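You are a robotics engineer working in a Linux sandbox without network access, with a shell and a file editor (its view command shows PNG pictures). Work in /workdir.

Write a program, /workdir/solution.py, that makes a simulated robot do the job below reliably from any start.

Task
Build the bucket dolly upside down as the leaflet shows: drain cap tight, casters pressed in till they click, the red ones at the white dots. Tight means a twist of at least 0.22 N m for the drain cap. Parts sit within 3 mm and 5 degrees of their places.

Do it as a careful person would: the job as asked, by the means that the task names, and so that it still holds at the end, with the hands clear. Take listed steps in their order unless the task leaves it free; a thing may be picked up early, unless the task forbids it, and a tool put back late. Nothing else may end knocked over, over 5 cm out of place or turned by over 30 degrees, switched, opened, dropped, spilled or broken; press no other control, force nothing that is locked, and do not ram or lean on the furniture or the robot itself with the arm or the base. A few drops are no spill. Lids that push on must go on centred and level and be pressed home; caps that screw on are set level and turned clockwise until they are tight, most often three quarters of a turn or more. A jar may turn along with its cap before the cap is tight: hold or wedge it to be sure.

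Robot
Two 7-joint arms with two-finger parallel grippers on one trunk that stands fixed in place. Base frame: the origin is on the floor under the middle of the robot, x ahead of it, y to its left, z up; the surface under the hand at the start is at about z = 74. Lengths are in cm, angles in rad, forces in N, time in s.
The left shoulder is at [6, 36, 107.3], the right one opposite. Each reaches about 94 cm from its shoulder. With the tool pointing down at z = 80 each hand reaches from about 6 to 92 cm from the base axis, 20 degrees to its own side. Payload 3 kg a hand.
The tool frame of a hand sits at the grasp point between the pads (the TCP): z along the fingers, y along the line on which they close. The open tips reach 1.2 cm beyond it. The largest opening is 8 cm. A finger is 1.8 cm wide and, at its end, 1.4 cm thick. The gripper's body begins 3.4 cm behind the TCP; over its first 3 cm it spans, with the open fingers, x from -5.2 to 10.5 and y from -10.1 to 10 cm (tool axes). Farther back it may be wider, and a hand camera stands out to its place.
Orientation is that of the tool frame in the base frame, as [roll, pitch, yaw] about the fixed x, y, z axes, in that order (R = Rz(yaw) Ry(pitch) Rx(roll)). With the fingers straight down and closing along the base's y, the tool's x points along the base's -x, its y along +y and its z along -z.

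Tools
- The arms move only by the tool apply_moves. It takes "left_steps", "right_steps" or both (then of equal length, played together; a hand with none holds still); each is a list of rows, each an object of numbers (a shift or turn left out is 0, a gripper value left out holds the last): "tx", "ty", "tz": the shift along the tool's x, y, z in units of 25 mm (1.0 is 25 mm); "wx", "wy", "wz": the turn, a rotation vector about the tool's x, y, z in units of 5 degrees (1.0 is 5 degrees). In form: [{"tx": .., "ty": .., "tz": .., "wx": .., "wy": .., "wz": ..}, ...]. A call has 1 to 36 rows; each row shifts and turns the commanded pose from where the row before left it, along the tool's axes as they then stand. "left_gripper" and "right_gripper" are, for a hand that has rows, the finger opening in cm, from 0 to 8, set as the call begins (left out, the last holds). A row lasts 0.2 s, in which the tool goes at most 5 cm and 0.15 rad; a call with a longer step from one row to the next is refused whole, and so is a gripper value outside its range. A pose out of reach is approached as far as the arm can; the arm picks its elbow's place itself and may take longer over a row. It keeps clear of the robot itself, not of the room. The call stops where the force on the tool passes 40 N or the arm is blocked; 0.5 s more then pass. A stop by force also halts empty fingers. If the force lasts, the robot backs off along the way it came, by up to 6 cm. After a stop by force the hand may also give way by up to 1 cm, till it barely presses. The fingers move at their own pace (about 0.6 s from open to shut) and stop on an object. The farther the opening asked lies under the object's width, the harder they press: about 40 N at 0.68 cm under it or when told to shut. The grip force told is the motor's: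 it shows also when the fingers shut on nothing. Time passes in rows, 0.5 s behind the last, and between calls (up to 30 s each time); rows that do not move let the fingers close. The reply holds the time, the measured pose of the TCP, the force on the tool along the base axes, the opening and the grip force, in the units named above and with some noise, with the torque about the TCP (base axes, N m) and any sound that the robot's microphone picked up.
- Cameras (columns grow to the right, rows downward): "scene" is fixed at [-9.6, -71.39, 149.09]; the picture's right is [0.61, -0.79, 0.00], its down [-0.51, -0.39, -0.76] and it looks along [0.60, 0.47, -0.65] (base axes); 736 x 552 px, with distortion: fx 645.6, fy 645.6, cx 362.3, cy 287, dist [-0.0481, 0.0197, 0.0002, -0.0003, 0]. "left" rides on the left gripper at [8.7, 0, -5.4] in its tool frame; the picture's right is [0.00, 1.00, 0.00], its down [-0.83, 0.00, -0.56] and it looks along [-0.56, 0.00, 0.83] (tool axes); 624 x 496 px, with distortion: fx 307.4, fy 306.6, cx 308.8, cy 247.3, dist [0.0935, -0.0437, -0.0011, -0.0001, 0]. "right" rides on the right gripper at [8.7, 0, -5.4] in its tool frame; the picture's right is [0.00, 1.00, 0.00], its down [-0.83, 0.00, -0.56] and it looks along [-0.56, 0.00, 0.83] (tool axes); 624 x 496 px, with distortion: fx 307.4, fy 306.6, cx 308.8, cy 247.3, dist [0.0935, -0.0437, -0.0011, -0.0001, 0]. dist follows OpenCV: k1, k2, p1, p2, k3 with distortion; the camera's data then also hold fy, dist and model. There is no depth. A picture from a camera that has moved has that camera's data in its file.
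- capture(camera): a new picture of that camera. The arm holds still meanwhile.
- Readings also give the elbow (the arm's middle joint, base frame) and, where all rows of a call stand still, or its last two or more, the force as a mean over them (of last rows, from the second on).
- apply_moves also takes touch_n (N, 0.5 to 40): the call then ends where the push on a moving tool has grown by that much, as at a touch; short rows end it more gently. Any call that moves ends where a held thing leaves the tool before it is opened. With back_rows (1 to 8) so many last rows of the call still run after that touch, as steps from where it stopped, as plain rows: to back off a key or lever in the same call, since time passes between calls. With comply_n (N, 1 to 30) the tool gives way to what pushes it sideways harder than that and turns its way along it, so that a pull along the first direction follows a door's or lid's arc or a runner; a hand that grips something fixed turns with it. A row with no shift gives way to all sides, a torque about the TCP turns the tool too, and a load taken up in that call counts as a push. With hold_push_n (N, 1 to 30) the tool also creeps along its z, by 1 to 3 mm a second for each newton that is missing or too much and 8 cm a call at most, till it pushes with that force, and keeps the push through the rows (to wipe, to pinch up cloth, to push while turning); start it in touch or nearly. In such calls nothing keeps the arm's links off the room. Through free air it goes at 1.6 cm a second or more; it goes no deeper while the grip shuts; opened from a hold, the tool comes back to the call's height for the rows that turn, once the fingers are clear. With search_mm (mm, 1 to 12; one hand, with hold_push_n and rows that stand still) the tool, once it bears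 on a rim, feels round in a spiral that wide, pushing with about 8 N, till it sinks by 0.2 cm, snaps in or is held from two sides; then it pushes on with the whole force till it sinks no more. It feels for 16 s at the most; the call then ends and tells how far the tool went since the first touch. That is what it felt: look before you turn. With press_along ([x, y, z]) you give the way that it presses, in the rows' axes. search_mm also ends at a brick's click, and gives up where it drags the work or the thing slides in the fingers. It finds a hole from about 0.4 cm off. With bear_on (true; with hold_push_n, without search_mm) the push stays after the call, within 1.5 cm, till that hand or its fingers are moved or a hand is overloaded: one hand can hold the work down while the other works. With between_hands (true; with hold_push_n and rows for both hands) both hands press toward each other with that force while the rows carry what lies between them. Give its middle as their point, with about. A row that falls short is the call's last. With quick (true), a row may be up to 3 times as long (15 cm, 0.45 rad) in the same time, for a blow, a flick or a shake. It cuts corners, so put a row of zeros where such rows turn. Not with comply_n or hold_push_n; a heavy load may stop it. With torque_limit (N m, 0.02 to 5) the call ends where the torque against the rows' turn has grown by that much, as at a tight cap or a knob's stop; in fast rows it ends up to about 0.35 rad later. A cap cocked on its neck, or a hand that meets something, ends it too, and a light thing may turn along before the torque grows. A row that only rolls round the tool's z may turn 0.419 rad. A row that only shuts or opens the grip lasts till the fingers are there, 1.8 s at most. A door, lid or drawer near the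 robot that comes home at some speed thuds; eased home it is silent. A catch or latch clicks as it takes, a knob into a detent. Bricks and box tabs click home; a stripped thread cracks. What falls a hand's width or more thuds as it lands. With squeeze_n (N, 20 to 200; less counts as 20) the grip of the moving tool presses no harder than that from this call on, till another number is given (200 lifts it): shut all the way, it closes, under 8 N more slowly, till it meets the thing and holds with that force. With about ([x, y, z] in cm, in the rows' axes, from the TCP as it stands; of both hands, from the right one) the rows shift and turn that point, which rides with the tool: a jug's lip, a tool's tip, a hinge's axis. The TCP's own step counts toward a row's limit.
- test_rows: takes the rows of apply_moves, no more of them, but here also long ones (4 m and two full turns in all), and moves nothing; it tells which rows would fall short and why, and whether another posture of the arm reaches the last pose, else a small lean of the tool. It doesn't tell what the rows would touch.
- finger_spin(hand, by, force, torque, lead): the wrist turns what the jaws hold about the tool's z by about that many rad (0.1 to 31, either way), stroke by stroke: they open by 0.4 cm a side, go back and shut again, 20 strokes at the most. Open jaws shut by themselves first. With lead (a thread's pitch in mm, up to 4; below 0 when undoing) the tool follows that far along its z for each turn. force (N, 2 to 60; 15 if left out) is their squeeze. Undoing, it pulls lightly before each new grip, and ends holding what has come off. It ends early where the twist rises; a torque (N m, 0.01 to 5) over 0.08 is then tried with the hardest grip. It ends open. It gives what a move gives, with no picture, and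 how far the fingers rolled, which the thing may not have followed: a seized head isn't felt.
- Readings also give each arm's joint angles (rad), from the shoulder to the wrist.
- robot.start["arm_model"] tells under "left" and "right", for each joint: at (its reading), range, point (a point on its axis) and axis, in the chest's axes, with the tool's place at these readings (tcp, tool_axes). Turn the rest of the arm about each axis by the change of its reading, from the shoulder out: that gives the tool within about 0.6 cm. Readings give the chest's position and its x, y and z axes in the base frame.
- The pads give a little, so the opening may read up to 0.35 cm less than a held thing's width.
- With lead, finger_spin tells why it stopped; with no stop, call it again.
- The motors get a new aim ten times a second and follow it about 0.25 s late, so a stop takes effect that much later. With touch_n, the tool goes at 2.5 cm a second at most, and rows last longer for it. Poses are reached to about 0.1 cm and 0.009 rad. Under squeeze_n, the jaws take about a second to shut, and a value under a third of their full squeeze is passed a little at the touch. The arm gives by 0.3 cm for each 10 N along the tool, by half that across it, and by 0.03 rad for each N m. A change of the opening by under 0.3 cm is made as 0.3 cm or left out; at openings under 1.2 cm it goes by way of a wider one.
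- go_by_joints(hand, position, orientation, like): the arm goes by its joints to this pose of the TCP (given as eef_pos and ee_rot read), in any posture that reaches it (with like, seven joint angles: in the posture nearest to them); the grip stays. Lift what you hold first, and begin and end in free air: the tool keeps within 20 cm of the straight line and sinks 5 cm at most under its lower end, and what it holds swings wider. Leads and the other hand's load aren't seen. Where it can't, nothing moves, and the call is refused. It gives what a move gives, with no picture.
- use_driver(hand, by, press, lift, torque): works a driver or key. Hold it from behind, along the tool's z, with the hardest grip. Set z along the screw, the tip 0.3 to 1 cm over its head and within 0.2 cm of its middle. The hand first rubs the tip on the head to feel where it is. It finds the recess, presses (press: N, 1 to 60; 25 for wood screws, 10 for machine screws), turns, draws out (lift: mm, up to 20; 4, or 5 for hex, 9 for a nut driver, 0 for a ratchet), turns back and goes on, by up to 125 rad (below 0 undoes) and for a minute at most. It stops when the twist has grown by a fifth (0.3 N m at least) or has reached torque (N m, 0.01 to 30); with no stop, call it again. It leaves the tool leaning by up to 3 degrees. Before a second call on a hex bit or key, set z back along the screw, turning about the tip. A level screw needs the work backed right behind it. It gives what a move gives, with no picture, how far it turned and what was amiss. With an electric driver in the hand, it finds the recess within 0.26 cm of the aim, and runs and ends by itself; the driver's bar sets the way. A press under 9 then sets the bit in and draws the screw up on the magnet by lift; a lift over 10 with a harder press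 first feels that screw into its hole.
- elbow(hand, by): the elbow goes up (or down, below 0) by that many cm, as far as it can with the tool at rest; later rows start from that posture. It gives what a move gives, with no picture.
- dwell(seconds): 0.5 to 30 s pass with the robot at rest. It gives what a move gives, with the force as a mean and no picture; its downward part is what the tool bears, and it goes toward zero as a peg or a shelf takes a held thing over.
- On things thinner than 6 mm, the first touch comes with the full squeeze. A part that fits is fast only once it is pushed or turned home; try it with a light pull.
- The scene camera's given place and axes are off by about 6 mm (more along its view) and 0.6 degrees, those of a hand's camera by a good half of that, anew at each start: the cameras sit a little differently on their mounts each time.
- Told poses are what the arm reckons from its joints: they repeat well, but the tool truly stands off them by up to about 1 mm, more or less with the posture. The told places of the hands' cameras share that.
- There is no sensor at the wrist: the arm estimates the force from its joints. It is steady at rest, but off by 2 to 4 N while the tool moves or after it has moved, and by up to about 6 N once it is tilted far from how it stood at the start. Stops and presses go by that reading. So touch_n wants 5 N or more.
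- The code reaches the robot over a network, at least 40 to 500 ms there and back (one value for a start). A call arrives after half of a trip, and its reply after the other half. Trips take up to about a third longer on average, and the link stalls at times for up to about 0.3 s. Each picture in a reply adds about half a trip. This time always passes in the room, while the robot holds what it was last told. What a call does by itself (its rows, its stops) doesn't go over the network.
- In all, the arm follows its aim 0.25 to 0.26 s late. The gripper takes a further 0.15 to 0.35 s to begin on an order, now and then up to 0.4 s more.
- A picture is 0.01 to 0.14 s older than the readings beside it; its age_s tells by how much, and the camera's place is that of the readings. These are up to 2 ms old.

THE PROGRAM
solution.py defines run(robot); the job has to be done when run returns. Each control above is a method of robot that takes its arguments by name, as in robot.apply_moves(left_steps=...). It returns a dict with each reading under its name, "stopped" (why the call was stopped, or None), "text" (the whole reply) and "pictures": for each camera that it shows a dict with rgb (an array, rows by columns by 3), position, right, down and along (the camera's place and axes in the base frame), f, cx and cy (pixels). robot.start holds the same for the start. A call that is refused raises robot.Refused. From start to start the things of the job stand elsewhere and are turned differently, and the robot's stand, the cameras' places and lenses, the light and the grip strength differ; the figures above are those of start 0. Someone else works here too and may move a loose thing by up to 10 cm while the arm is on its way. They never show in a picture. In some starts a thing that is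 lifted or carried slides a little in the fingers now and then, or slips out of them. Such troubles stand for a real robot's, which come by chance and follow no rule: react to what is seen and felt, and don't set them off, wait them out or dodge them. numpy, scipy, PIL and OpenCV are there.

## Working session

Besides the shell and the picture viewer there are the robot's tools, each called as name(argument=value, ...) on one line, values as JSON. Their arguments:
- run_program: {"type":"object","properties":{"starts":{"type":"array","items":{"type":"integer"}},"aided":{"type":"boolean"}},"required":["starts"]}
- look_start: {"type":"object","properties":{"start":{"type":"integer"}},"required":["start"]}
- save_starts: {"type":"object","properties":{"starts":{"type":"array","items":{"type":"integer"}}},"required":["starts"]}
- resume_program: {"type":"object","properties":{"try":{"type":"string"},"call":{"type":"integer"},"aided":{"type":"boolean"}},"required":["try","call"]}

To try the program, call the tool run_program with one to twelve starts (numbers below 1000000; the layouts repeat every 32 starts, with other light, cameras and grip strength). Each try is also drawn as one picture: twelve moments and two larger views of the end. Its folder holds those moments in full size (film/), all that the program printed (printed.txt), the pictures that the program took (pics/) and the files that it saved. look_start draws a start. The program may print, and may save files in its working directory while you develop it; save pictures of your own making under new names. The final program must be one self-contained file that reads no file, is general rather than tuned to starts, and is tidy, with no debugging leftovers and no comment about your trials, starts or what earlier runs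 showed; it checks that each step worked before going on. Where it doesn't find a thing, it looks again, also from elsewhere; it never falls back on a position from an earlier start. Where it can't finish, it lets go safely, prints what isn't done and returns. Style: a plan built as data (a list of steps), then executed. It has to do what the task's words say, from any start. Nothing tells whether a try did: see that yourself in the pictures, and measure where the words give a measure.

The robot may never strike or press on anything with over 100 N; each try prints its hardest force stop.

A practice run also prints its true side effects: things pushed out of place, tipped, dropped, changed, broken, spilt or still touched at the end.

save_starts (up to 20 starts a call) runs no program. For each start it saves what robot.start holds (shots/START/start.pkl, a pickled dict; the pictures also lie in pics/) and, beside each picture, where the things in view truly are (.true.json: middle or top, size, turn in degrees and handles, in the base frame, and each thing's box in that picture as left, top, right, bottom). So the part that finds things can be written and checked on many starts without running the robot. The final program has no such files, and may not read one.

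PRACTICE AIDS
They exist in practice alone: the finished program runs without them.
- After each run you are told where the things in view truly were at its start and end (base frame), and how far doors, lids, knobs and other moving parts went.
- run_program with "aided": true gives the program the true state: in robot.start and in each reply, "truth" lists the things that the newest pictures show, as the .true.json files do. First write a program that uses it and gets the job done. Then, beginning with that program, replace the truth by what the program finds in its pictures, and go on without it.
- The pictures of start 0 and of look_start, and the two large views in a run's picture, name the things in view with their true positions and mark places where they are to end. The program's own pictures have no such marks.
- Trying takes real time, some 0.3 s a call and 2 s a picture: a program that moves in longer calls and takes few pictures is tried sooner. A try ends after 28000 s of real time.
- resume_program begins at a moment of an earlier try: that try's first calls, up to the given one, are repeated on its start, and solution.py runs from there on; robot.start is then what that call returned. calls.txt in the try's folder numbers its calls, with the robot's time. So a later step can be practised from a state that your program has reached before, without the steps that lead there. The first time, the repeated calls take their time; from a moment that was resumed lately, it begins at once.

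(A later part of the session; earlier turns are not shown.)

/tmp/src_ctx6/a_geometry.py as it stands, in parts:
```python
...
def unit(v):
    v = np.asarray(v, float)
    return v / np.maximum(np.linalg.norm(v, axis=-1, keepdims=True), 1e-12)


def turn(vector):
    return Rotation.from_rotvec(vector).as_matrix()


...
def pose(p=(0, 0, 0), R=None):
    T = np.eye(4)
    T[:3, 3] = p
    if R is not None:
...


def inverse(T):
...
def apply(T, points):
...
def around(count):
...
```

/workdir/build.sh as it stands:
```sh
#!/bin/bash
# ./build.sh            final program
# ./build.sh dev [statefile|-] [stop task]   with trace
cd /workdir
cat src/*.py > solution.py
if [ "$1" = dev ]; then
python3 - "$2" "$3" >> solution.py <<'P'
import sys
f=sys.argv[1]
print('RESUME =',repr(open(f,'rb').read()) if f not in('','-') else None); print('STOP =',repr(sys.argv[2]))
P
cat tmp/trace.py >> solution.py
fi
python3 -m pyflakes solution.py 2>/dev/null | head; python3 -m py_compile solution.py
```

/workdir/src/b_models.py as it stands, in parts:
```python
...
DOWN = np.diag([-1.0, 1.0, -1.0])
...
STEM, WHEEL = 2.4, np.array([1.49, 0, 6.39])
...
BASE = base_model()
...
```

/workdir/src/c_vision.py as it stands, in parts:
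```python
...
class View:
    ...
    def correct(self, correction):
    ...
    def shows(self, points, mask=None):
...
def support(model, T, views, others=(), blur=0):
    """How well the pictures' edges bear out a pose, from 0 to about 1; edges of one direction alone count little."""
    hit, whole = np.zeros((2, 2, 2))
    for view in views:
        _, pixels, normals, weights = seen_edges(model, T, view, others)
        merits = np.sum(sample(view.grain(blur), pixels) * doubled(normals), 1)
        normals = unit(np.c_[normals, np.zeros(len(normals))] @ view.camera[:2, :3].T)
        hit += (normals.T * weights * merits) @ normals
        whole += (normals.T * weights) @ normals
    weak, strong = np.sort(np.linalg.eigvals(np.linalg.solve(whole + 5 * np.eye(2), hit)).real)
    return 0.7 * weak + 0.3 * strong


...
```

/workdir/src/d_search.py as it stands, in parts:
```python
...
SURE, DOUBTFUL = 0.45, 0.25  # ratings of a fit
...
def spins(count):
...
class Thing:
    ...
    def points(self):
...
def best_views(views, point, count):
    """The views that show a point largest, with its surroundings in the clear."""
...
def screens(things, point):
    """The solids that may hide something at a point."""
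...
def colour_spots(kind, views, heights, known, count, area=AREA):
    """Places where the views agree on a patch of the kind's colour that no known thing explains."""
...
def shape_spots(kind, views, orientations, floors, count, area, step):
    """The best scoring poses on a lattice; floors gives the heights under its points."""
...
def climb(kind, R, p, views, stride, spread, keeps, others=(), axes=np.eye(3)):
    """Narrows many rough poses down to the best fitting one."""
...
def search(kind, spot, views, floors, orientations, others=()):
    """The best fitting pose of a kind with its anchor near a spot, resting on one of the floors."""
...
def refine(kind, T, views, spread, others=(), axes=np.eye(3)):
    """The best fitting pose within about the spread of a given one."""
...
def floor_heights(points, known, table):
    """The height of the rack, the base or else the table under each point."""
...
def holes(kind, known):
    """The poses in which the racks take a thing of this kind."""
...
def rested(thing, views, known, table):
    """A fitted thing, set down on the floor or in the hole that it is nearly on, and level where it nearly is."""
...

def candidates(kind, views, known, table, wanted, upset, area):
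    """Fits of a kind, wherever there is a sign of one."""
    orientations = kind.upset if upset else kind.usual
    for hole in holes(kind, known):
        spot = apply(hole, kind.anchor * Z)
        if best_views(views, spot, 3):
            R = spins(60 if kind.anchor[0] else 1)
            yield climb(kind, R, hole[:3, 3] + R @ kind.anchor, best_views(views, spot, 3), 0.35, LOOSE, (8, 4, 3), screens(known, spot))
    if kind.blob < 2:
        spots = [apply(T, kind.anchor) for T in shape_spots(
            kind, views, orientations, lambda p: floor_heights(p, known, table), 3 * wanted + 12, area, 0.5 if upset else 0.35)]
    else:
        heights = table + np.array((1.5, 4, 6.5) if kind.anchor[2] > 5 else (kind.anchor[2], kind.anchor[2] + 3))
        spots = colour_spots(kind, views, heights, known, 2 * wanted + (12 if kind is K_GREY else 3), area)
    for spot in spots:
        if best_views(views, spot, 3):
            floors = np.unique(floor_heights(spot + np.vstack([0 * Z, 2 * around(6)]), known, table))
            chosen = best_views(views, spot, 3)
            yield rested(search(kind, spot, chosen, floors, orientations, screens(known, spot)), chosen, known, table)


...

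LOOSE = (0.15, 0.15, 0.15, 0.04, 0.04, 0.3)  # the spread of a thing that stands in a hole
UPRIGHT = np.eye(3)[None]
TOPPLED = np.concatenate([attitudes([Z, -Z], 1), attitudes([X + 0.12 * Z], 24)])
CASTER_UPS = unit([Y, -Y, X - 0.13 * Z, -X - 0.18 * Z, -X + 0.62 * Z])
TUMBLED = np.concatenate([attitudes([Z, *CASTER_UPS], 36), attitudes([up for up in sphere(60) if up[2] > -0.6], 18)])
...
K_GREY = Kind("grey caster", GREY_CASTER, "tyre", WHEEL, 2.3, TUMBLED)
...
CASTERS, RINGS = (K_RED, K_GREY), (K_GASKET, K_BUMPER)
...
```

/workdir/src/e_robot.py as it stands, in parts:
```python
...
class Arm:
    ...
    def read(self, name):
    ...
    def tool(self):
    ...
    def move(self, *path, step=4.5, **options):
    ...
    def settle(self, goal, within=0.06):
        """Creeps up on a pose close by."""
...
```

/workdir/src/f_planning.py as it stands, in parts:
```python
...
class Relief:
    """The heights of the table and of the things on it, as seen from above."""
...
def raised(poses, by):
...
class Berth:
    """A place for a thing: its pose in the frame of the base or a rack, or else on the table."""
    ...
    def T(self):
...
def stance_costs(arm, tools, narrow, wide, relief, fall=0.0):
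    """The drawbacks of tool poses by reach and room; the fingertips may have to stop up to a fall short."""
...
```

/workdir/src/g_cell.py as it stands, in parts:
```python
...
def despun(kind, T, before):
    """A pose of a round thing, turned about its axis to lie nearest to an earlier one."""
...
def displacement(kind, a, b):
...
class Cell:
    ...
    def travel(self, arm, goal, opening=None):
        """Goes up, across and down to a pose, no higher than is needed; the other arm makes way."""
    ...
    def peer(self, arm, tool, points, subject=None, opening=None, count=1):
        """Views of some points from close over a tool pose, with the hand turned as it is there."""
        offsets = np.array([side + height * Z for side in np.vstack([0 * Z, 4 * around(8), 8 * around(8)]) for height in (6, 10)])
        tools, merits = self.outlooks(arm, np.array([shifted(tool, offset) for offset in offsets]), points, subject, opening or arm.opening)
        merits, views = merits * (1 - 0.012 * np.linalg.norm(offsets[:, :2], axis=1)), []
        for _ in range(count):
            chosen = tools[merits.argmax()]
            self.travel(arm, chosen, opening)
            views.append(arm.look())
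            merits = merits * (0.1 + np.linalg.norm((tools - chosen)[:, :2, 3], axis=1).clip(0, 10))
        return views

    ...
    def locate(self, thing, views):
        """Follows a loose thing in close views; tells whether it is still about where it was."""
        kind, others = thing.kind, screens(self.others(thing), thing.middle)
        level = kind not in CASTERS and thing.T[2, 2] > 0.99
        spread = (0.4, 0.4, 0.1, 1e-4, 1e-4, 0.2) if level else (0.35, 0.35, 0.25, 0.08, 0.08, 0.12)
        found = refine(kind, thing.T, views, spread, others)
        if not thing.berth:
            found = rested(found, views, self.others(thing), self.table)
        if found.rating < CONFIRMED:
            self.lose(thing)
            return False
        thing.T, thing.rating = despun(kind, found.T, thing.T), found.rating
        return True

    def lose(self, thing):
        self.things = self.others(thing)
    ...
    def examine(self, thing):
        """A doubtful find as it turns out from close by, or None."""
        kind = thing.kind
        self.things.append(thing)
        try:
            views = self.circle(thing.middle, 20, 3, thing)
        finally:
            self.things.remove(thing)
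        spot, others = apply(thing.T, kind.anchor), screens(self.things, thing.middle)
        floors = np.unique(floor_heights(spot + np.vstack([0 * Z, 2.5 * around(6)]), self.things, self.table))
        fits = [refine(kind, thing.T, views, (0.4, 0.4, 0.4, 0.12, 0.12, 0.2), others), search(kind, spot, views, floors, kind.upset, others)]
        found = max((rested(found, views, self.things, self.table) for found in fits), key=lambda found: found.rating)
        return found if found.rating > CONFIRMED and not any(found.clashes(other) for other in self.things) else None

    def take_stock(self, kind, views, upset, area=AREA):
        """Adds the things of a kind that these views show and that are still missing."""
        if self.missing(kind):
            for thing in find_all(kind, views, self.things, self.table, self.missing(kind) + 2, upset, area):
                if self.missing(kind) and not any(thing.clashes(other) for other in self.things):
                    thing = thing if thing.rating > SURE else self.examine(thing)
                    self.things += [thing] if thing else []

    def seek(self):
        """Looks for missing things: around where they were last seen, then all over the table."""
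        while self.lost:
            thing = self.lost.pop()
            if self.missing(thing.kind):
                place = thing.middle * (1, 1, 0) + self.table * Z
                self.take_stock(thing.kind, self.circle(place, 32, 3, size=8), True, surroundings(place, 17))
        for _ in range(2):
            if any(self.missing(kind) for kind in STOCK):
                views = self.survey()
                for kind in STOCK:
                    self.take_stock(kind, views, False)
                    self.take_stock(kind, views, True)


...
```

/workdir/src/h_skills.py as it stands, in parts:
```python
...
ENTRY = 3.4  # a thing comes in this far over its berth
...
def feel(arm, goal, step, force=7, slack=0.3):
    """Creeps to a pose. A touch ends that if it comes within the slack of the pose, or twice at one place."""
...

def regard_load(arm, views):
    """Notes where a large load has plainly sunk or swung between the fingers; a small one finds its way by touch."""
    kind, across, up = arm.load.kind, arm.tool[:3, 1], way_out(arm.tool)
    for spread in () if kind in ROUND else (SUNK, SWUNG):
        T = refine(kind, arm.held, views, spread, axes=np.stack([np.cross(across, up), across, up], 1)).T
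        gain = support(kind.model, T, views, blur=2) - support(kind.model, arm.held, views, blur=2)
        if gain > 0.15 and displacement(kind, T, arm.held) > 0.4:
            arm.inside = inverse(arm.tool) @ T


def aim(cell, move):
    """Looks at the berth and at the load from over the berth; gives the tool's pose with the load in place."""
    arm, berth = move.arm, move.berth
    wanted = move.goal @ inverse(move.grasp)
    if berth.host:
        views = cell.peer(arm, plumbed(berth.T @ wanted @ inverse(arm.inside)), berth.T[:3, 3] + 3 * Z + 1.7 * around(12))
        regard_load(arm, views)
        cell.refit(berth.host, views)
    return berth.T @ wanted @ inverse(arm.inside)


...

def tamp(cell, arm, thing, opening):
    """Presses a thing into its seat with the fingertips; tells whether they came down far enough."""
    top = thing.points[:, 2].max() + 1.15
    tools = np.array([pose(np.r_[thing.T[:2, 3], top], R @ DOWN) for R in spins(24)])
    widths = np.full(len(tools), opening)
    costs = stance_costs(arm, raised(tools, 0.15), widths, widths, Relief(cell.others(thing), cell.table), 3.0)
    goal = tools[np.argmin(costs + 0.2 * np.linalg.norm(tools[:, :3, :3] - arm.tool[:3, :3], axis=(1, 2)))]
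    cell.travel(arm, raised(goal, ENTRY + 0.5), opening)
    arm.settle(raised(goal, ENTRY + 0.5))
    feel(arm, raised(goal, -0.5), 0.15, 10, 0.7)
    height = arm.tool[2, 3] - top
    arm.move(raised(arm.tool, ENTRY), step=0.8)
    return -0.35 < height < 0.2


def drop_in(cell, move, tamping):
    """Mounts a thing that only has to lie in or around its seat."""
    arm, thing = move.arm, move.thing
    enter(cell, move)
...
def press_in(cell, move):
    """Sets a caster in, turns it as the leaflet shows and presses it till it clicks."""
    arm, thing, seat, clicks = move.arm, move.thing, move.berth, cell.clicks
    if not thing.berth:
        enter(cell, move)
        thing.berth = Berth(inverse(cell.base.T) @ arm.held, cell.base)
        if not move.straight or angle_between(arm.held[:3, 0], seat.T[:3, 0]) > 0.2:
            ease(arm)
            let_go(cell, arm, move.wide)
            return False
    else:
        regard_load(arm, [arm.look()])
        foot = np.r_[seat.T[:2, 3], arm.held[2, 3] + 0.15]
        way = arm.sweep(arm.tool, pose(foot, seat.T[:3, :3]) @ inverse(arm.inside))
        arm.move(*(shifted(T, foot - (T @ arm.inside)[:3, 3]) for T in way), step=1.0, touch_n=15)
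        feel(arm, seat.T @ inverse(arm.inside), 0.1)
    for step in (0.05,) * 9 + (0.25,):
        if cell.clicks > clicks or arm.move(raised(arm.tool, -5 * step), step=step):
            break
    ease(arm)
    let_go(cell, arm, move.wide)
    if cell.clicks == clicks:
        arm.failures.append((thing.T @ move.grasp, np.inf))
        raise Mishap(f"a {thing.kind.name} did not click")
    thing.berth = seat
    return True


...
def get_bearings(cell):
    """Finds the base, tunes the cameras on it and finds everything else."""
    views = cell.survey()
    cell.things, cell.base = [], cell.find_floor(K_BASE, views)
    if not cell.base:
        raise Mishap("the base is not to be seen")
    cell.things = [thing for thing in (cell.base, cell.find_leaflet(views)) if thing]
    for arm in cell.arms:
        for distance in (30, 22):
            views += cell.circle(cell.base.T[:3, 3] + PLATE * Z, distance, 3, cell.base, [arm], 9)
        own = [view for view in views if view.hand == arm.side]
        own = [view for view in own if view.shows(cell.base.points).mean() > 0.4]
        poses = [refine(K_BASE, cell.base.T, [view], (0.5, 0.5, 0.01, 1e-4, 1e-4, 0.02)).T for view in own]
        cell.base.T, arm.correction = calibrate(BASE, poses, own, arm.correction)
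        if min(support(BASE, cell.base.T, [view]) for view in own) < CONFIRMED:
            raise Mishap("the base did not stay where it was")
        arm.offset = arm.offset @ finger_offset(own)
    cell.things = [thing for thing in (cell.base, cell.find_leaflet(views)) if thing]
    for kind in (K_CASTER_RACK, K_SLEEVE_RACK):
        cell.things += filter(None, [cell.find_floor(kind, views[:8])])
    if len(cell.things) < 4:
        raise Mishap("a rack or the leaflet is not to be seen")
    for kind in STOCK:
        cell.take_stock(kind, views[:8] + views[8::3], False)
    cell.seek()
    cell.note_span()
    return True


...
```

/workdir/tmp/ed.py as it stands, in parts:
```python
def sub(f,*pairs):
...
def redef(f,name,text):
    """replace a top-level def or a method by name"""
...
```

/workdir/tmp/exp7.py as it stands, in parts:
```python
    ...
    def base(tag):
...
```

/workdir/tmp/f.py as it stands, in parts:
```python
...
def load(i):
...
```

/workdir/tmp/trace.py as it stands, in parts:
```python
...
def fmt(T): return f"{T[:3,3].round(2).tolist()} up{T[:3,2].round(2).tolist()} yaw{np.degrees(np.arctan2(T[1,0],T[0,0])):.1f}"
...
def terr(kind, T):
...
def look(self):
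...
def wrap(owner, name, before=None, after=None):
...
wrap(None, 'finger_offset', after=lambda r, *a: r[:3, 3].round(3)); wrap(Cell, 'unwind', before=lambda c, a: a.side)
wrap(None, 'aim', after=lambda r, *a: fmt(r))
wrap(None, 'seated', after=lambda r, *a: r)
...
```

View /workdir/tmp/a.png

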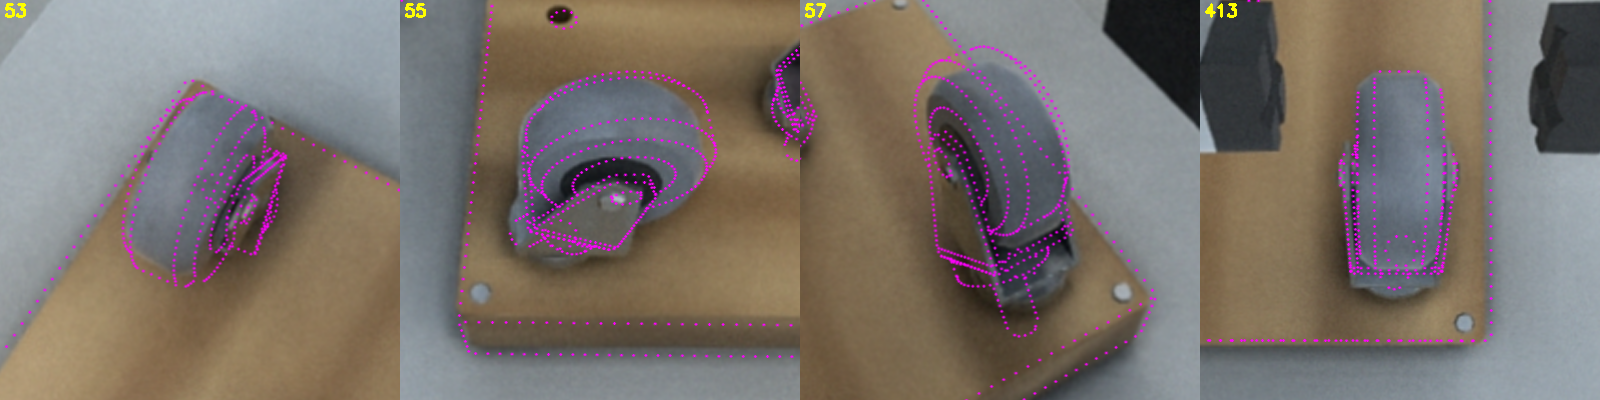

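```bash
cd /workdir && cat tmp/ed.py && cat > tmp/e1.py <<'E'
import sys; sys.path.insert(0,'/workdir/tmp')
from ed import *
redef('d','candidates','''def fits_at(kind, spot, views, known, table, orientations):
    """The ways in which a thing may lie with its anchor near a spot; a caster looks much like its mirror image."""
    others = screens(known, spot)
    floors = np.unique(floor_heights(spot + np.vstack([0 * Z, 2.5 * around(6)]), known, table))
    found = [search(kind, spot, views, floors, orientations, others)]
    if kind in CASTERS and found[0].rating > DOUBTFUL:
        found.append(refine(kind, found[0].T @ MIRRORED, views, NEARBY, others))
    return [rested(thing, views, known, table) for thing in found]


def fit_in_hole(kind, hole, views, known):
    R = spins(60 if kind.anchor[0] else 1)
    return climb(kind, R, hole[:3, 3] + R @ kind.anchor, views, 0.35, LOOSE, (8, 4, 3), screens(known, hole[:3, 3] + kind.anchor * Z))


def candidates(kind, views, known, table, wanted, upset, area):
    """Fits of a kind, wherever there is a sign of one."""
    orientations = kind.upset if upset else kind.usual
    for hole in holes(kind, known):
        chosen = best_views(views, apply(hole, kind.anchor * Z), 3)
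        if chosen:
            yield fit_in_hole(kind, hole, chosen, known)
    if kind.blob < 2:
        spots = [apply(T, kind.anchor) for T in shape_spots(
            kind, views, orientations, lambda p: floor_heights(p, known, table), 3 * wanted + 12, area, 0.5 if upset else 0.35)]
    else:
        heights = table + np.array((1.5, 4, 6.5) if kind.anchor[2] > 5 else (kind.anchor[2], kind.anchor[2] + 3))
        spots = colour_spots(kind, views, heights, known, 2 * wanted + (12 if kind is K_GREY else 3), area)
    for spot in spots:
        chosen = best_views(views, spot, 3)
        if chosen:
            yield from fits_at(kind, spot, chosen, known, table, orientations)
''')
sub('d','''LOOSE = (0.15, 0.15, 0.15, 0.04, 0.04, 0.3)  # the spread of a thing that stands in a hole
''','''LOOSE = (0.15, 0.15, 0.15, 0.04, 0.04, 0.3)  # the spread of a thing that stands in a hole
NEARBY = (0.4, 0.4, 0.4, 0.12, 0.12, 0.2)
MIRRORED = pose(WHEEL, turn(np.pi * unit(0.28 * X + Z))) @ pose(-WHEEL)  # keeps a caster's wheel and fork about in place
''')
sub('g','''        spot, others = apply(thing.T, kind.anchor), screens(self.things, thing.middle)
        floors = np.unique(floor_heights(spot + np.vstack([0 * Z, 2.5 * around(6)]), self.things, self.table))
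        fits = [refine(kind, thing.T, views, (0.4, 0.4, 0.4, 0.12, 0.12, 0.2), others), search(kind, spot, views, floors, kind.upset, others)]
        found = max((rested(found, views, self.things, self.table) for found in fits), key=lambda found: found.rating)
''','''        spot = apply(thing.T, kind.anchor)
        fits = [rested(refine(kind, thing.T, views, NEARBY, screens(self.things, spot)), views, self.things, self.table),
                *fits_at(kind, spot, views, self.things, self.table, kind.upset),
                *(fit_in_hole(kind, hole, views, self.things) for hole in holes(kind, self.things)
                  if np.linalg.norm(hole[:2, 3] - spot[:2]) < 3)]
        found = max(fits, key=lambda found: found.rating)
''','''thing = thing if thing.rating > SURE else self.examine(thing)''','''thing = thing if thing.rating > SURE and kind not in CASTERS else self.examine(thing)''',
'''        thing.T, thing.rating = despun(kind, found.T, thing.T), found.rating
''','''        thing.T, thing.rating = despun(kind, found.T, thing.T), found.rating
        if thing.berth:
            thing.berth = Berth(inverse(self.base.T) @ thing.T, self.base)
''','''            merits = merits * (0.1 + np.linalg.norm((tools - chosen)[:, :2, 3], axis=1).clip(0, 10))
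''','''            merits = merits * (0.1 + np.linalg.norm((tools - chosen)[:, :3, 3] @ tool[:3, :2] * (0.3, 1), axis=1).clip(0, 10))
''')
sub('h','''        own = [view for view in views if view.hand == arm.side]
        own = [view for view in own if view.shows(cell.base.points).mean() > 0.4]
''','''        own = [view for view in views if view.hand == arm.side and view.shows(cell.base.points).mean() > 0.4]
''','''        if min(support(BASE''','''        for view in views:
            if view.hand == arm.side:
                view.correct(arm.correction)
        if min(support(BASE''',
'''        regard_load(arm, [arm.look()])
''','',
'''def aim(cell, move):
    """Looks at the berth and at the load from over the berth; gives the tool's pose with the load in place."""''','''def aim(cell, move, in_doubt):
    """Looks at the berth from over it, in doubt also at the load; gives the tool's pose with the load in place."""''',
'''        regard_load(arm, views)
        cell.refit''','''        if in_doubt:
            regard_load(arm, views)
        cell.refit''',
'''    for _ in range(2):
        goal = aim(cell, move)
''','''    for in_doubt in (False, True):
        goal = aim(cell, move, in_doubt)
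''','''        if gain > 0.15 and displacement(kind, T, arm.held) > 0.4:''','''        if gain > 0.06 and displacement(kind, T, arm.held) > 0.3:''',
'''has plainly sunk or swung''','''has sunk or swung''')
redef('h','tamp','''def tamp(cell, arm, thing, opening):
    """Presses a thing into its seat with the fingertips, turned another way each time; tells whether they felt it there."""
    top = thing.points[:, 2].max() + 1.15
    tools = np.array([pose(np.r_[thing.T[:2, 3], top], R @ DOWN) for R in spins(24)])
    widths = np.full(len(tools), opening)
    costs = stance_costs(arm, raised(tools, 0.15), widths, widths, Relief(cell.others(thing), cell.table), 3.0)
    for _ in range(3):
        goal = tools[np.argmin(costs + 0.2 * np.linalg.norm(tools[:, :3, :3] - arm.tool[:3, :3], axis=(1, 2)))]
        cell.travel(arm, raised(goal, ENTRY + 0.5), opening)
        arm.settle(raised(goal, ENTRY + 0.5))
        feel(arm, raised(goal, -0.5), 0.15, 22, 0.7)
        height = arm.tool[2, 3] - top
        arm.move(raised(arm.tool, ENTRY), step=0.8)
        if height < 0.2:
            return height > -0.35
        costs = costs + 6 * (tools[:, :3, 1] @ goal[:3, 1]) ** 4
    return False
''')
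E
python3 tmp/e1.py && python3 - <<'E'
import re
s=open('/workdir/tmp/trace.py').read()
s=s.replace("wrap(None, 'aim', after=lambda r, *a: fmt(r))","wrap(None, 'aim', after=lambda r, c, m, *a: fmt(r) + ' HELD ' + terr(m.arm.load.kind, m.arm.held)[6:] * bool(m.berth.host))")
open('/workdir/tmp/trace.py','w').write(s)
E
./build.sh dev - && cat tmp/mock.py | head -70
```

```text
def sub(f,*pairs):
    f=f if '/' in f else [g for g in __import__('glob').glob('/workdir/src/*.py') if g.split('/')[-1].startswith(f)][0]
    s=open(f).read()
    for a,b in zip(pairs[::2],pairs[1::2]):
        assert s.count(a)==1,(s.count(a),a)
        s=s.replace(a,b)
    open(f,'w').write(s)
def redef(f,name,text):
    """replace a top-level def or a method by name"""
    import re
    f=[g for g in __import__('glob').glob('/workdir/src/*.py') if g.split('/')[-1].startswith(f)][0]
    L=open(f).read().split('\n')
    idx=[i for i,l in enumerate(L) if re.match(rf'\s*def {name}\(',l)]
    assert len(idx)==1,(name,idx)
    i=idx[0];ind=len(L[i])-len(L[i].lstrip());j=i+1
    while j<len(L) and (not L[j].strip() or len(L[j])-len(L[j].lstrip())>ind): j+=1
    while not L[j-1].strip(): j-=1
    new=text.strip('\n').split('\n') if text.strip() else []
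    if not new:
        while j<len(L) and not L[j].strip(): j+=1
    L[i:j]=new
    open(f,'w').write('\n'.join(L))
# smoke test without pictures: kinematic robot, things from tmp/known, vision stubbed
import sys; sys.path.insert(0,'.'); sys.path.insert(0,'tmp')
import dev; from dev import *
from f import KINDS
class R:
    class Refused(Exception): pass
    def __init__(s):
        s.T={'left':pose((68,5,105),DOWN),'right':pose((43,-53,109),DOWN)};s.w={'left':8,'right':8};s.start=s.rd();s.n=0;s.pic=pickle.load(open('runs/005_start0/shots.pkl','rb'))[0]['pic']
    def rd(s,stop=None):
        d={'stopped':stop,'text':'heard: snap'}
        for h in s.T: d.update({h+'_eef_pos':s.T[h][:3,3].tolist(),h+'_ee_rot':Rotation.from_matrix(s.T[h][:3,:3]).as_euler('xyz').tolist(),h+'_gripper_width':s.w[h],h+'_ft_force':[0,0,0],h+'_moment':[0,0,.6],h+'_joint angles':[0]*7})
        return d
    def apply_moves(s,**k):
        s.n+=1
        for h in s.T:
            for r in k.get(h+'_steps',[]):
                t=np.array([r.get(a,0) for a in('tx','ty','tz')])*2.5;w=np.radians([r.get(a,0)*5 for a in('wx','wy','wz')])
                assert np.linalg.norm(t)<=5 and (np.linalg.norm(w)<=.15 or abs(w[2])<=.419 and not w[:2].any() and not t.any()),(t,w)
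                s.T[h]=s.T[h]@pose(t,turn(w))
            if h+'_gripper' in k: s.w[h]=k[h+'_gripper'] or W[0]
        return s.rd('torque' if 'torque_limit' in k else None)
    def dwell(s,**k): return s.rd()
    def capture(s,camera):
        C=s.T[camera]@SIGHT;s.n+=1
        return {**s.rd(),'pictures':{camera:{**s.pic,'position':C[:3,3],'right':C[:3,0],'down':C[:3,1],'along':C[:3,2]}}}
W=[1]
_t=dev.take
def tk(c,m): W[0]=m.width;_t(c,m)
dev.take=tk
dev.refine=lambda kind,T,*a,**k:Thing(kind,T,1);dev.rested=lambda t,*a:t;dev.rated=lambda k,T,*a:Thing(k,T,1);dev.fit=lambda m,T,*a,**k:T
for i in sys.argv[1:]:
    r=R()
    def gb(c):
        c.survey();c.things=[Thing(KINDS[n],T,q) for n,T,q in pickle.load(open(f'tmp/known{i}.pkl','rb'))];c.base=c.things[0];c.note_span()
        c.circle(c.base.middle,30,3,c.base,c.arms[:1],9)
    dev.get_bearings=lambda c:gb(c) or True;dev.support=lambda *a,**k:1;t0=time.time();dev.run(r);print(i,r.n,time.time()-t0)
```

```bash
cd /workdir && export OMP_NUM_THREADS=1; timeout 500 python3 tmp/mock.py 0 2>&1 | tail -3; free -m
```

```text
The dolly is built.
0 391 47.78489112854004
               total        used        free      shared  buff/cache   available
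Mem:            3984         397        3473          13         340        3587
Swap:              0           0           0
```

run_program(starts=[4,5,6,7,8,9], aided=true)

```text
start 4: the program ran to its end; ended at 1188 s after 529 calls; force stops 0; side effects: none; picture: runs/022_start4/film.png
truly, at the start (base frame, cm): rubber bumper middle [51.3, -54.2, 74.8], turned 100.0 degrees; caster sleeve middle [37.9, -31.4, 75.5], turned 44.0 degrees; rubber bumper middle [38.2, -37.9, 74.8], turned -7.0 degrees; caster sleeve middle [68.3, -20.7, 75.5], turned 18.0 degrees; rubber bumper middle [52.0, -34.8, 74.8], turned 33.0 degrees; caster sleeve middle [60.7, -41.7, 75.5], turned -108.0 degrees; rubber bumper middle [42.1, -51.8, 74.8], turned 75.0 degrees; caster sleeve middle [74.1, -44.4, 75.5], turned 148.0 degrees; rubber bumper middle [74.5, -32.1, 74.8], turned 39.0 degrees; caster sleeve middle [76.3, -24.9, 75.5], turned 107.0 degrees; drain strainer middle [46.3, -43.4, 75.2], turned 106.0 degrees; drain gasket middle [61.1, -32.9, 74.4], turned 77.0 degrees; plain caster middle [37.2, 36.6, 75.5], turned 137.0 degrees; plain caster middle [50.7, 44.0, 75.5], turned 80.0 degrees; braked caster middle [49.0, 24.9, 78.8], turned -90.0 degrees; braked caster middle [55.6, 49.4, 75.5], turned 102.0 degrees
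truly, at the end (base frame, cm): rubber bumper middle [42.2, -9.8, 78.2], turned -72.0 degrees; caster sleeve middle [42.3, -9.8, 79.5], turned -78.0 degrees; rubber bumper middle [58.1, -14.7, 78.2], turned 78.0 degrees; caster sleeve middle [58.3, -14.7, 79.5], turned 108.0 degrees; plain caster middle [58.2, -15.9, 83.1], turned -89.0 degrees; plain caster middle [57.9, 11.1, 83.1], turned -89.0 degrees; braked caster middle [42.3, -11.3, 83.1], turned -89.0 degrees
The dolly is built.

start 5: the program ran to its end; ended at 1320 s after 643 calls; force stops 0; side effects: none; picture: runs/022_start5/film.png
truly, at the start (base frame, cm): rubber bumper middle [50.8, -52.7, 74.8], turned 7.0 degrees; caster sleeve middle [58.9, -40.2, 75.5], turned -166.0 degrees; rubber bumper middle [72.2, -60.8, 74.8], turned -146.0 degrees; caster sleeve middle [51.4, -45.9, 75.5], turned 11.0 degrees; rubber bumper middle [84.1, -34.3, 74.8], turned -134.0 degrees; caster sleeve middle [80.9, -25.4, 75.5], turned -24.0 degrees; rubber bumper middle [67.2, -50.0, 74.8], turned -178.0 degrees; caster sleeve middle [54.0, -63.5, 75.5], turned -36.0 degrees; rubber bumper middle [67.6, -41.6, 74.8], turned -89.0 degrees; caster sleeve middle [51.3, -30.9, 75.5], turned 11.0 degrees; drain strainer middle [81.1, -13.1, 75.2], turned -67.0 degrees; drain gasket middle [61.4, -58.9, 74.4], turned 44.0 degrees; plain caster middle [41.9, 32.9, 75.5], turned -89.0 degrees; plain caster middle [59.0, 24.2, 78.8], turned -90.0 degrees; braked caster middle [54.2, 7.9, 75.5], turned 46.0 degrees; braked caster middle [69.0, 23.9, 78.8], turned -90.0 degrees
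truly, at the end (base frame, cm): rubber bumper middle [46.2, -18.4, 78.2], turned 48.0 degrees; rubber bumper middle [47.0, -1.8, 78.2], turned -179.0 degrees; caster sleeve middle [46.2, -18.5, 79.5], turned 56.0 degrees; rubber bumper middle [61.9, -24.3, 78.2], turned 167.0 degrees; caster sleeve middle [72.3, -11.3, 79.5], turned -5.0 degrees; rubber bumper middle [72.3, -11.3, 78.2], turned -149.0 degrees; caster sleeve middle [63.1, 2.7, 79.5], turned 43.0 degrees; rubber bumper middle [63.1, 2.7, 78.2], turned -51.0 degrees; caster sleeve middle [61.9, -24.3, 79.5], turned 16.0 degrees; drain gasket middle [58.0, -10.7, 77.8], turned 109.0 degrees; plain caster middle [63.0, 1.4, 83.1], turned -92.0 degrees; plain caster middle [61.8, -25.6, 83.1], turned -92.0 degrees; braked caster middle [46.1, -20.0, 83.1], turned -93.0 degrees; braked caster middle [46.9, -3.3, 83.1], turned -93.0 degrees; plain caster middle [72.2, -12.5, 83.1], turned -92.0 degrees; drain cap middle [58.1, -10.6, 80.1], turned 36.0 degrees
Mishap: a grey caster does not go into its place.
The dolly is built.

start 6: the program ran to its end; ended at 604 s after 276 calls; force stops 0; side effects: none; picture: runs/022_start6/film.png
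truly, at the start (base frame, cm): rubber bumper middle [52.2, -32.9, 74.8], turned -18.0 degrees; caster sleeve middle [45.8, -38.8, 75.5], turned -165.0 degrees; rubber bumper middle [51.7, -46.3, 74.8], turned 137.0 degrees; caster sleeve middle [85.8, -28.0, 75.5], turned -123.0 degrees; rubber bumper middle [60.7, -32.1, 74.8], turned -74.0 degrees; caster sleeve middle [86.9, -19.3, 75.5], turned -128.0 degrees; rubber bumper middle [87.7, -39.1, 74.8], turned 25.0 degrees; caster sleeve middle [72.0, -48.6, 75.5], turned -177.0 degrees; rubber bumper middle [69.0, -33.3, 74.8], turned 81.0 degrees; caster sleeve middle [86.1, -1.2, 75.5], turned 134.0 degrees; drain strainer middle [83.5, 4.7, 75.2], turned 150.0 degrees; drain gasket middle [70.1, -40.2, 74.4], turned -92.0 degrees; plain caster middle [63.4, 43.1, 77.2], turned -62.0 degrees; plain caster middle [62.4, 46.7, 75.5], turned -161.0 degrees; braked caster middle [59.0, 24.9, 78.8], turned -90.0 degrees; braked caster middle [83.6, 42.0, 75.5], turned 113.0 degrees
truly, at the end (base frame, cm): rubber bumper middle [52.6, 8.9, 78.2], turned 13.0 degrees; caster sleeve middle [45.8, -38.8, 75.5], turned -165.0 degrees; rubber bumper middle [51.1, -7.7, 78.2], turned -175.0 degrees; caster sleeve middle [85.8, -28.0, 75.5], turned -123.0 degrees; rubber bumper middle [68.8, 12.6, 78.2], turned 112.0 degrees; caster sleeve middle [86.9, -19.3, 75.5], turned -128.0 degrees; rubber bumper middle [71.3, -19.1, 76.7], turned -88.0 degrees; caster sleeve middle [72.0, -48.6, 75.5], turned -177.0 degrees; rubber bumper middle [77.5, -1.9, 78.2], turned 62.0 degrees; caster sleeve middle [86.1, -1.2, 75.5], turned 134.0 degrees; drain strainer middle [63.2, -0.4, 79.2], turned 168.0 degrees; drain gasket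 middle [63.3, -0.6, 77.8], turned -58.0 degrees; plain caster middle [63.4, 43.1, 77.2], turned -62.0 degrees; plain caster middle [62.4, 46.7, 75.5], turned -161.0 degrees; braked caster middle [83.6, 42.0, 75.5], turned 113.0 degrees; drain cap middle [63.3, -0.5, 80.1], turned 121.0 degrees
Mishap: there is no way to take a bumper.
Mishap: there is no way to take a bumper.
Mishap: there is no way to take a bumper.
Mishap: there is no way to take a bumper.
Mishap: there is no way to take a bumper.
Mishap: there is no way to take a bumper.
Mishap: there is no way to take a bumper.
Mishap: there is no way to take a bumper.
Mishap: there is no way to take a bumper.
Mishap: there is no way to take a bumper.
Mishap: there is no way to take a bumper.
Mishap: there is no way to take a bumper.
Mishap: there is no way to take a bumper.
Mishap: there is no way to take a bumper.
Mishap: there is no way to take a bumper.
Mishap: there is no way to take a bumper.
Mishap: there is no way to take a bumper.
Not done: bumper over socket 5; sleeve into socket 1; sleeve into socket 2; sleeve into socket 3; sleeve into socket 4; sleeve into socket 5; red caster into socket 3; red caster into socket 4; grey caster into socket 1; grey caster into socket 2; grey caster into socket 5

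start 7: the program ran to its end; ended at 1301 s after 530 calls; force stops 0; side effects: none; picture: runs/022_start7/film.png
truly, at the start (base frame, cm): rubber bumper middle [61.3, -43.4, 74.8], turned 18.0 degrees; caster sleeve middle [44.6, -21.0, 75.5], turned 73.0 degrees; rubber bumper middle [59.0, -33.8, 74.8], turned -100.0 degrees; caster sleeve middle [74.5, -38.1, 75.5], turned 178.0 degrees; rubber bumper middle [57.3, -23.6, 74.8], turned 14.0 degrees; caster sleeve middle [46.1, -14.1, 75.5], turned -141.0 degrees; rubber bumper middle [48.4, -41.2, 74.8], turned -87.0 degrees; caster sleeve middle [85.5, -8.4, 75.5], turned -155.0 degrees; rubber bumper middle [77.6, -31.9, 74.8], turned -73.0 degrees; caster sleeve middle [84.4, -14.8, 75.5], turned -120.0 degrees; drain strainer middle [87.6, -23.1, 75.2], turned 115.0 degrees; drain gasket middle [68.8, -33.1, 74.4], turned -159.0 degrees; plain caster middle [48.1, 40.1, 75.5], turned -40.0 degrees; plain caster middle [56.2, 56.3, 75.5], turned -62.0 degrees; braked caster middle [59.0, 34.9, 78.8], turned -90.0 degrees; braked caster middle [67.6, 50.2, 76.8], turned 0.0 degrees
truly, at the end (base frame, cm): rubber bumper middle [51.3, 0.4, 78.2], turned 142.0 degrees; rubber bumper middle [77.1, 8.5, 78.2], turned -3.0 degrees; rubber bumper middle [67.0, -4.8, 78.2], turned -50.0 degrees; drain gasket middle [62.8, 8.6, 77.8], turned -128.0 degrees; plain caster middle [67.1, -6.1, 83.1], turned -90.0 degrees; plain caster middle [67.4, 20.9, 83.1], turned -91.0 degrees; braked caster middle [51.4, 15.6, 83.1], turned -91.0 degrees; braked caster middle [51.3, -1.1, 83.1], turned -90.0 degrees; plain caster middle [77.0, 7.3, 83.1], turned -90.0 degrees; drain cap middle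 [62.9, 8.7, 80.1], turned -113.0 degrees; brass pump head middle [64.0, -86.0, 75.2], turned -93.0 degrees
Mishap: the grasp of a grey caster failed.
The dolly is built.

start 8: the program ran to its end; ended at 1397 s after 670 calls; force stops 0; side effects: none; picture: runs/022_start8/film.png
truly, at the start (base frame, cm): rubber bumper middle [49.9, -36.7, 74.8], turned 89.0 degrees; caster sleeve middle [70.0, -28.8, 75.5], turned 177.0 degrees; rubber bumper middle [51.0, -48.1, 74.8], turned 175.0 degrees; caster sleeve middle [83.8, -16.6, 75.5], turned -119.0 degrees; rubber bumper middle [66.6, -35.5, 74.8], turned 10.0 degrees; caster sleeve middle [51.5, -28.0, 75.5], turned -153.0 degrees; rubber bumper middle [73.2, -46.3, 74.8], turned 156.0 degrees; caster sleeve middle [83.1, -24.9, 75.5], turned -62.0 degrees; rubber bumper middle [92.4, -27.3, 74.8], turned 94.0 degrees; caster sleeve middle [43.2, -3.3, 75.5], turned -25.0 degrees; drain strainer middle [87.6, -35.3, 75.2], turned 104.0 degrees; drain gasket middle [64.8, -46.7, 74.4], turned 89.0 degrees; plain caster middle [45.7, 43.2, 75.5], turned -125.0 degrees; plain caster middle [55.9, 49.9, 75.5], turned 158.0 degrees; braked caster middle [52.4, 21.6, 75.5], turned 98.0 degrees; braked caster middle [77.8, 50.1, 75.5], turned 39.0 degrees
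truly, at the end (base frame, cm): rubber bumper middle [49.8, 0.2, 78.2], turned -148.0 degrees; rubber bumper middle [72.1, 15.6, 78.2], turned 22.0 degrees; caster sleeve middle [63.2, -9.9, 79.5], turned -46.0 degrees; rubber bumper middle [55.4, 15.9, 78.2], turned -42.0 degrees; rubber bumper middle [76.9, -0.4, 78.2], turned -95.0 degrees; rubber bumper middle [63.1, -9.9, 78.2], turned 83.0 degrees; plain caster middle [62.8, -11.1, 83.1], turned -109.0 degrees; plain caster middle [71.7, 14.4, 83.1], turned -110.0 degrees; braked caster middle [49.4, -1.3, 83.1], turned -109.0 degrees; braked caster middle [54.9, 14.5, 83.1], turned -109.0 degrees; plain caster middle [76.5, -1.6, 83.1], turned -109.0 degrees; drain cap middle [63.5, 4.3, 80.1], turned -42.0 degrees
The dolly is built.

start 9: the program ran to its end; ended at 1565 s after 752 calls; force stops 1, the hardest at 40 N; side effects: none; picture: runs/022_start9/film.png
truly, at the start (base frame, cm): rubber bumper middle [44.6, -38.0, 74.8], turned -173.0 degrees; caster sleeve middle [39.7, -17.3, 75.5], turned 84.0 degrees; rubber bumper middle [47.3, -51.7, 74.8], turned 179.0 degrees; caster sleeve middle [83.6, -36.7, 75.5], turned 79.0 degrees; rubber bumper middle [70.8, -50.6, 74.8], turned -39.0 degrees; caster sleeve middle [57.2, -56.1, 75.5], turned 11.0 degrees; rubber bumper middle [61.1, -47.9, 74.8], turned -84.0 degrees; caster sleeve middle [57.5, -41.5, 75.5], turned 31.0 degrees; rubber bumper middle [64.0, -38.0, 74.8], turned -90.0 degrees; caster sleeve middle [78.9, -15.0, 75.5], turned -67.0 degrees; drain strainer middle [82.7, -41.6, 75.2], turned 76.0 degrees; drain gasket middle [79.7, -22.9, 74.4], turned 168.0 degrees; plain caster middle [50.4, 43.0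, 75.5], turned -106.0 degrees; plain caster middle [58.9, 43.4, 75.5], turned 142.0 degrees; braked caster middle [54.0, 19.9, 78.8], turned -90.0 degrees; braked caster middle [77.4, 26.5, 75.5], turned -1.0 degrees
truly, at the end (base frame, cm): rubber bumper middle [62.6, -19.4, 78.2], turned -166.0 degrees; caster sleeve middle [62.3, 7.6, 79.5], turned 70.0 degrees; rubber bumper middle [46.6, -14.4, 78.2], turned -120.0 degrees; rubber bumper middle [72.3, -5.8, 78.2], turned 6.0 degrees; caster sleeve middle [62.6, -19.4, 79.5], turned 55.0 degrees; rubber bumper middle [46.4, 2.2, 78.2], turned -1.0 degrees; rubber bumper middle [62.2, 7.5, 78.2], turned -127.0 degrees; caster sleeve middle [72.2, -5.8, 79.5], turned -53.0 degrees; drain gasket middle [58.0, -5.9, 77.8], turned -168.0 degrees; plain caster middle [62.3, 6.3, 83.1], turned -90.0 degrees; plain caster middle [62.6, -20.7, 83.1], turned -89.0 degrees; braked caster middle [46.6, -16.0, 83.1], turned -90.0 degrees; braked caster middle [46.5, 0.7, 83.1], turned -89.0 degrees; plain caster middle [72.2, -7.1, 83.1], turned -89.0 degrees; drain cap middle [58.0, -6.0, 80.1], turned -110.0 degrees
Mishap: the right hand was stopped on its way: stopped in row 4 (right hand): the held thing left the tool; the commanded pose is now the measured one.
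Mishap: no red caster is to be seen.
The dolly is built.
```

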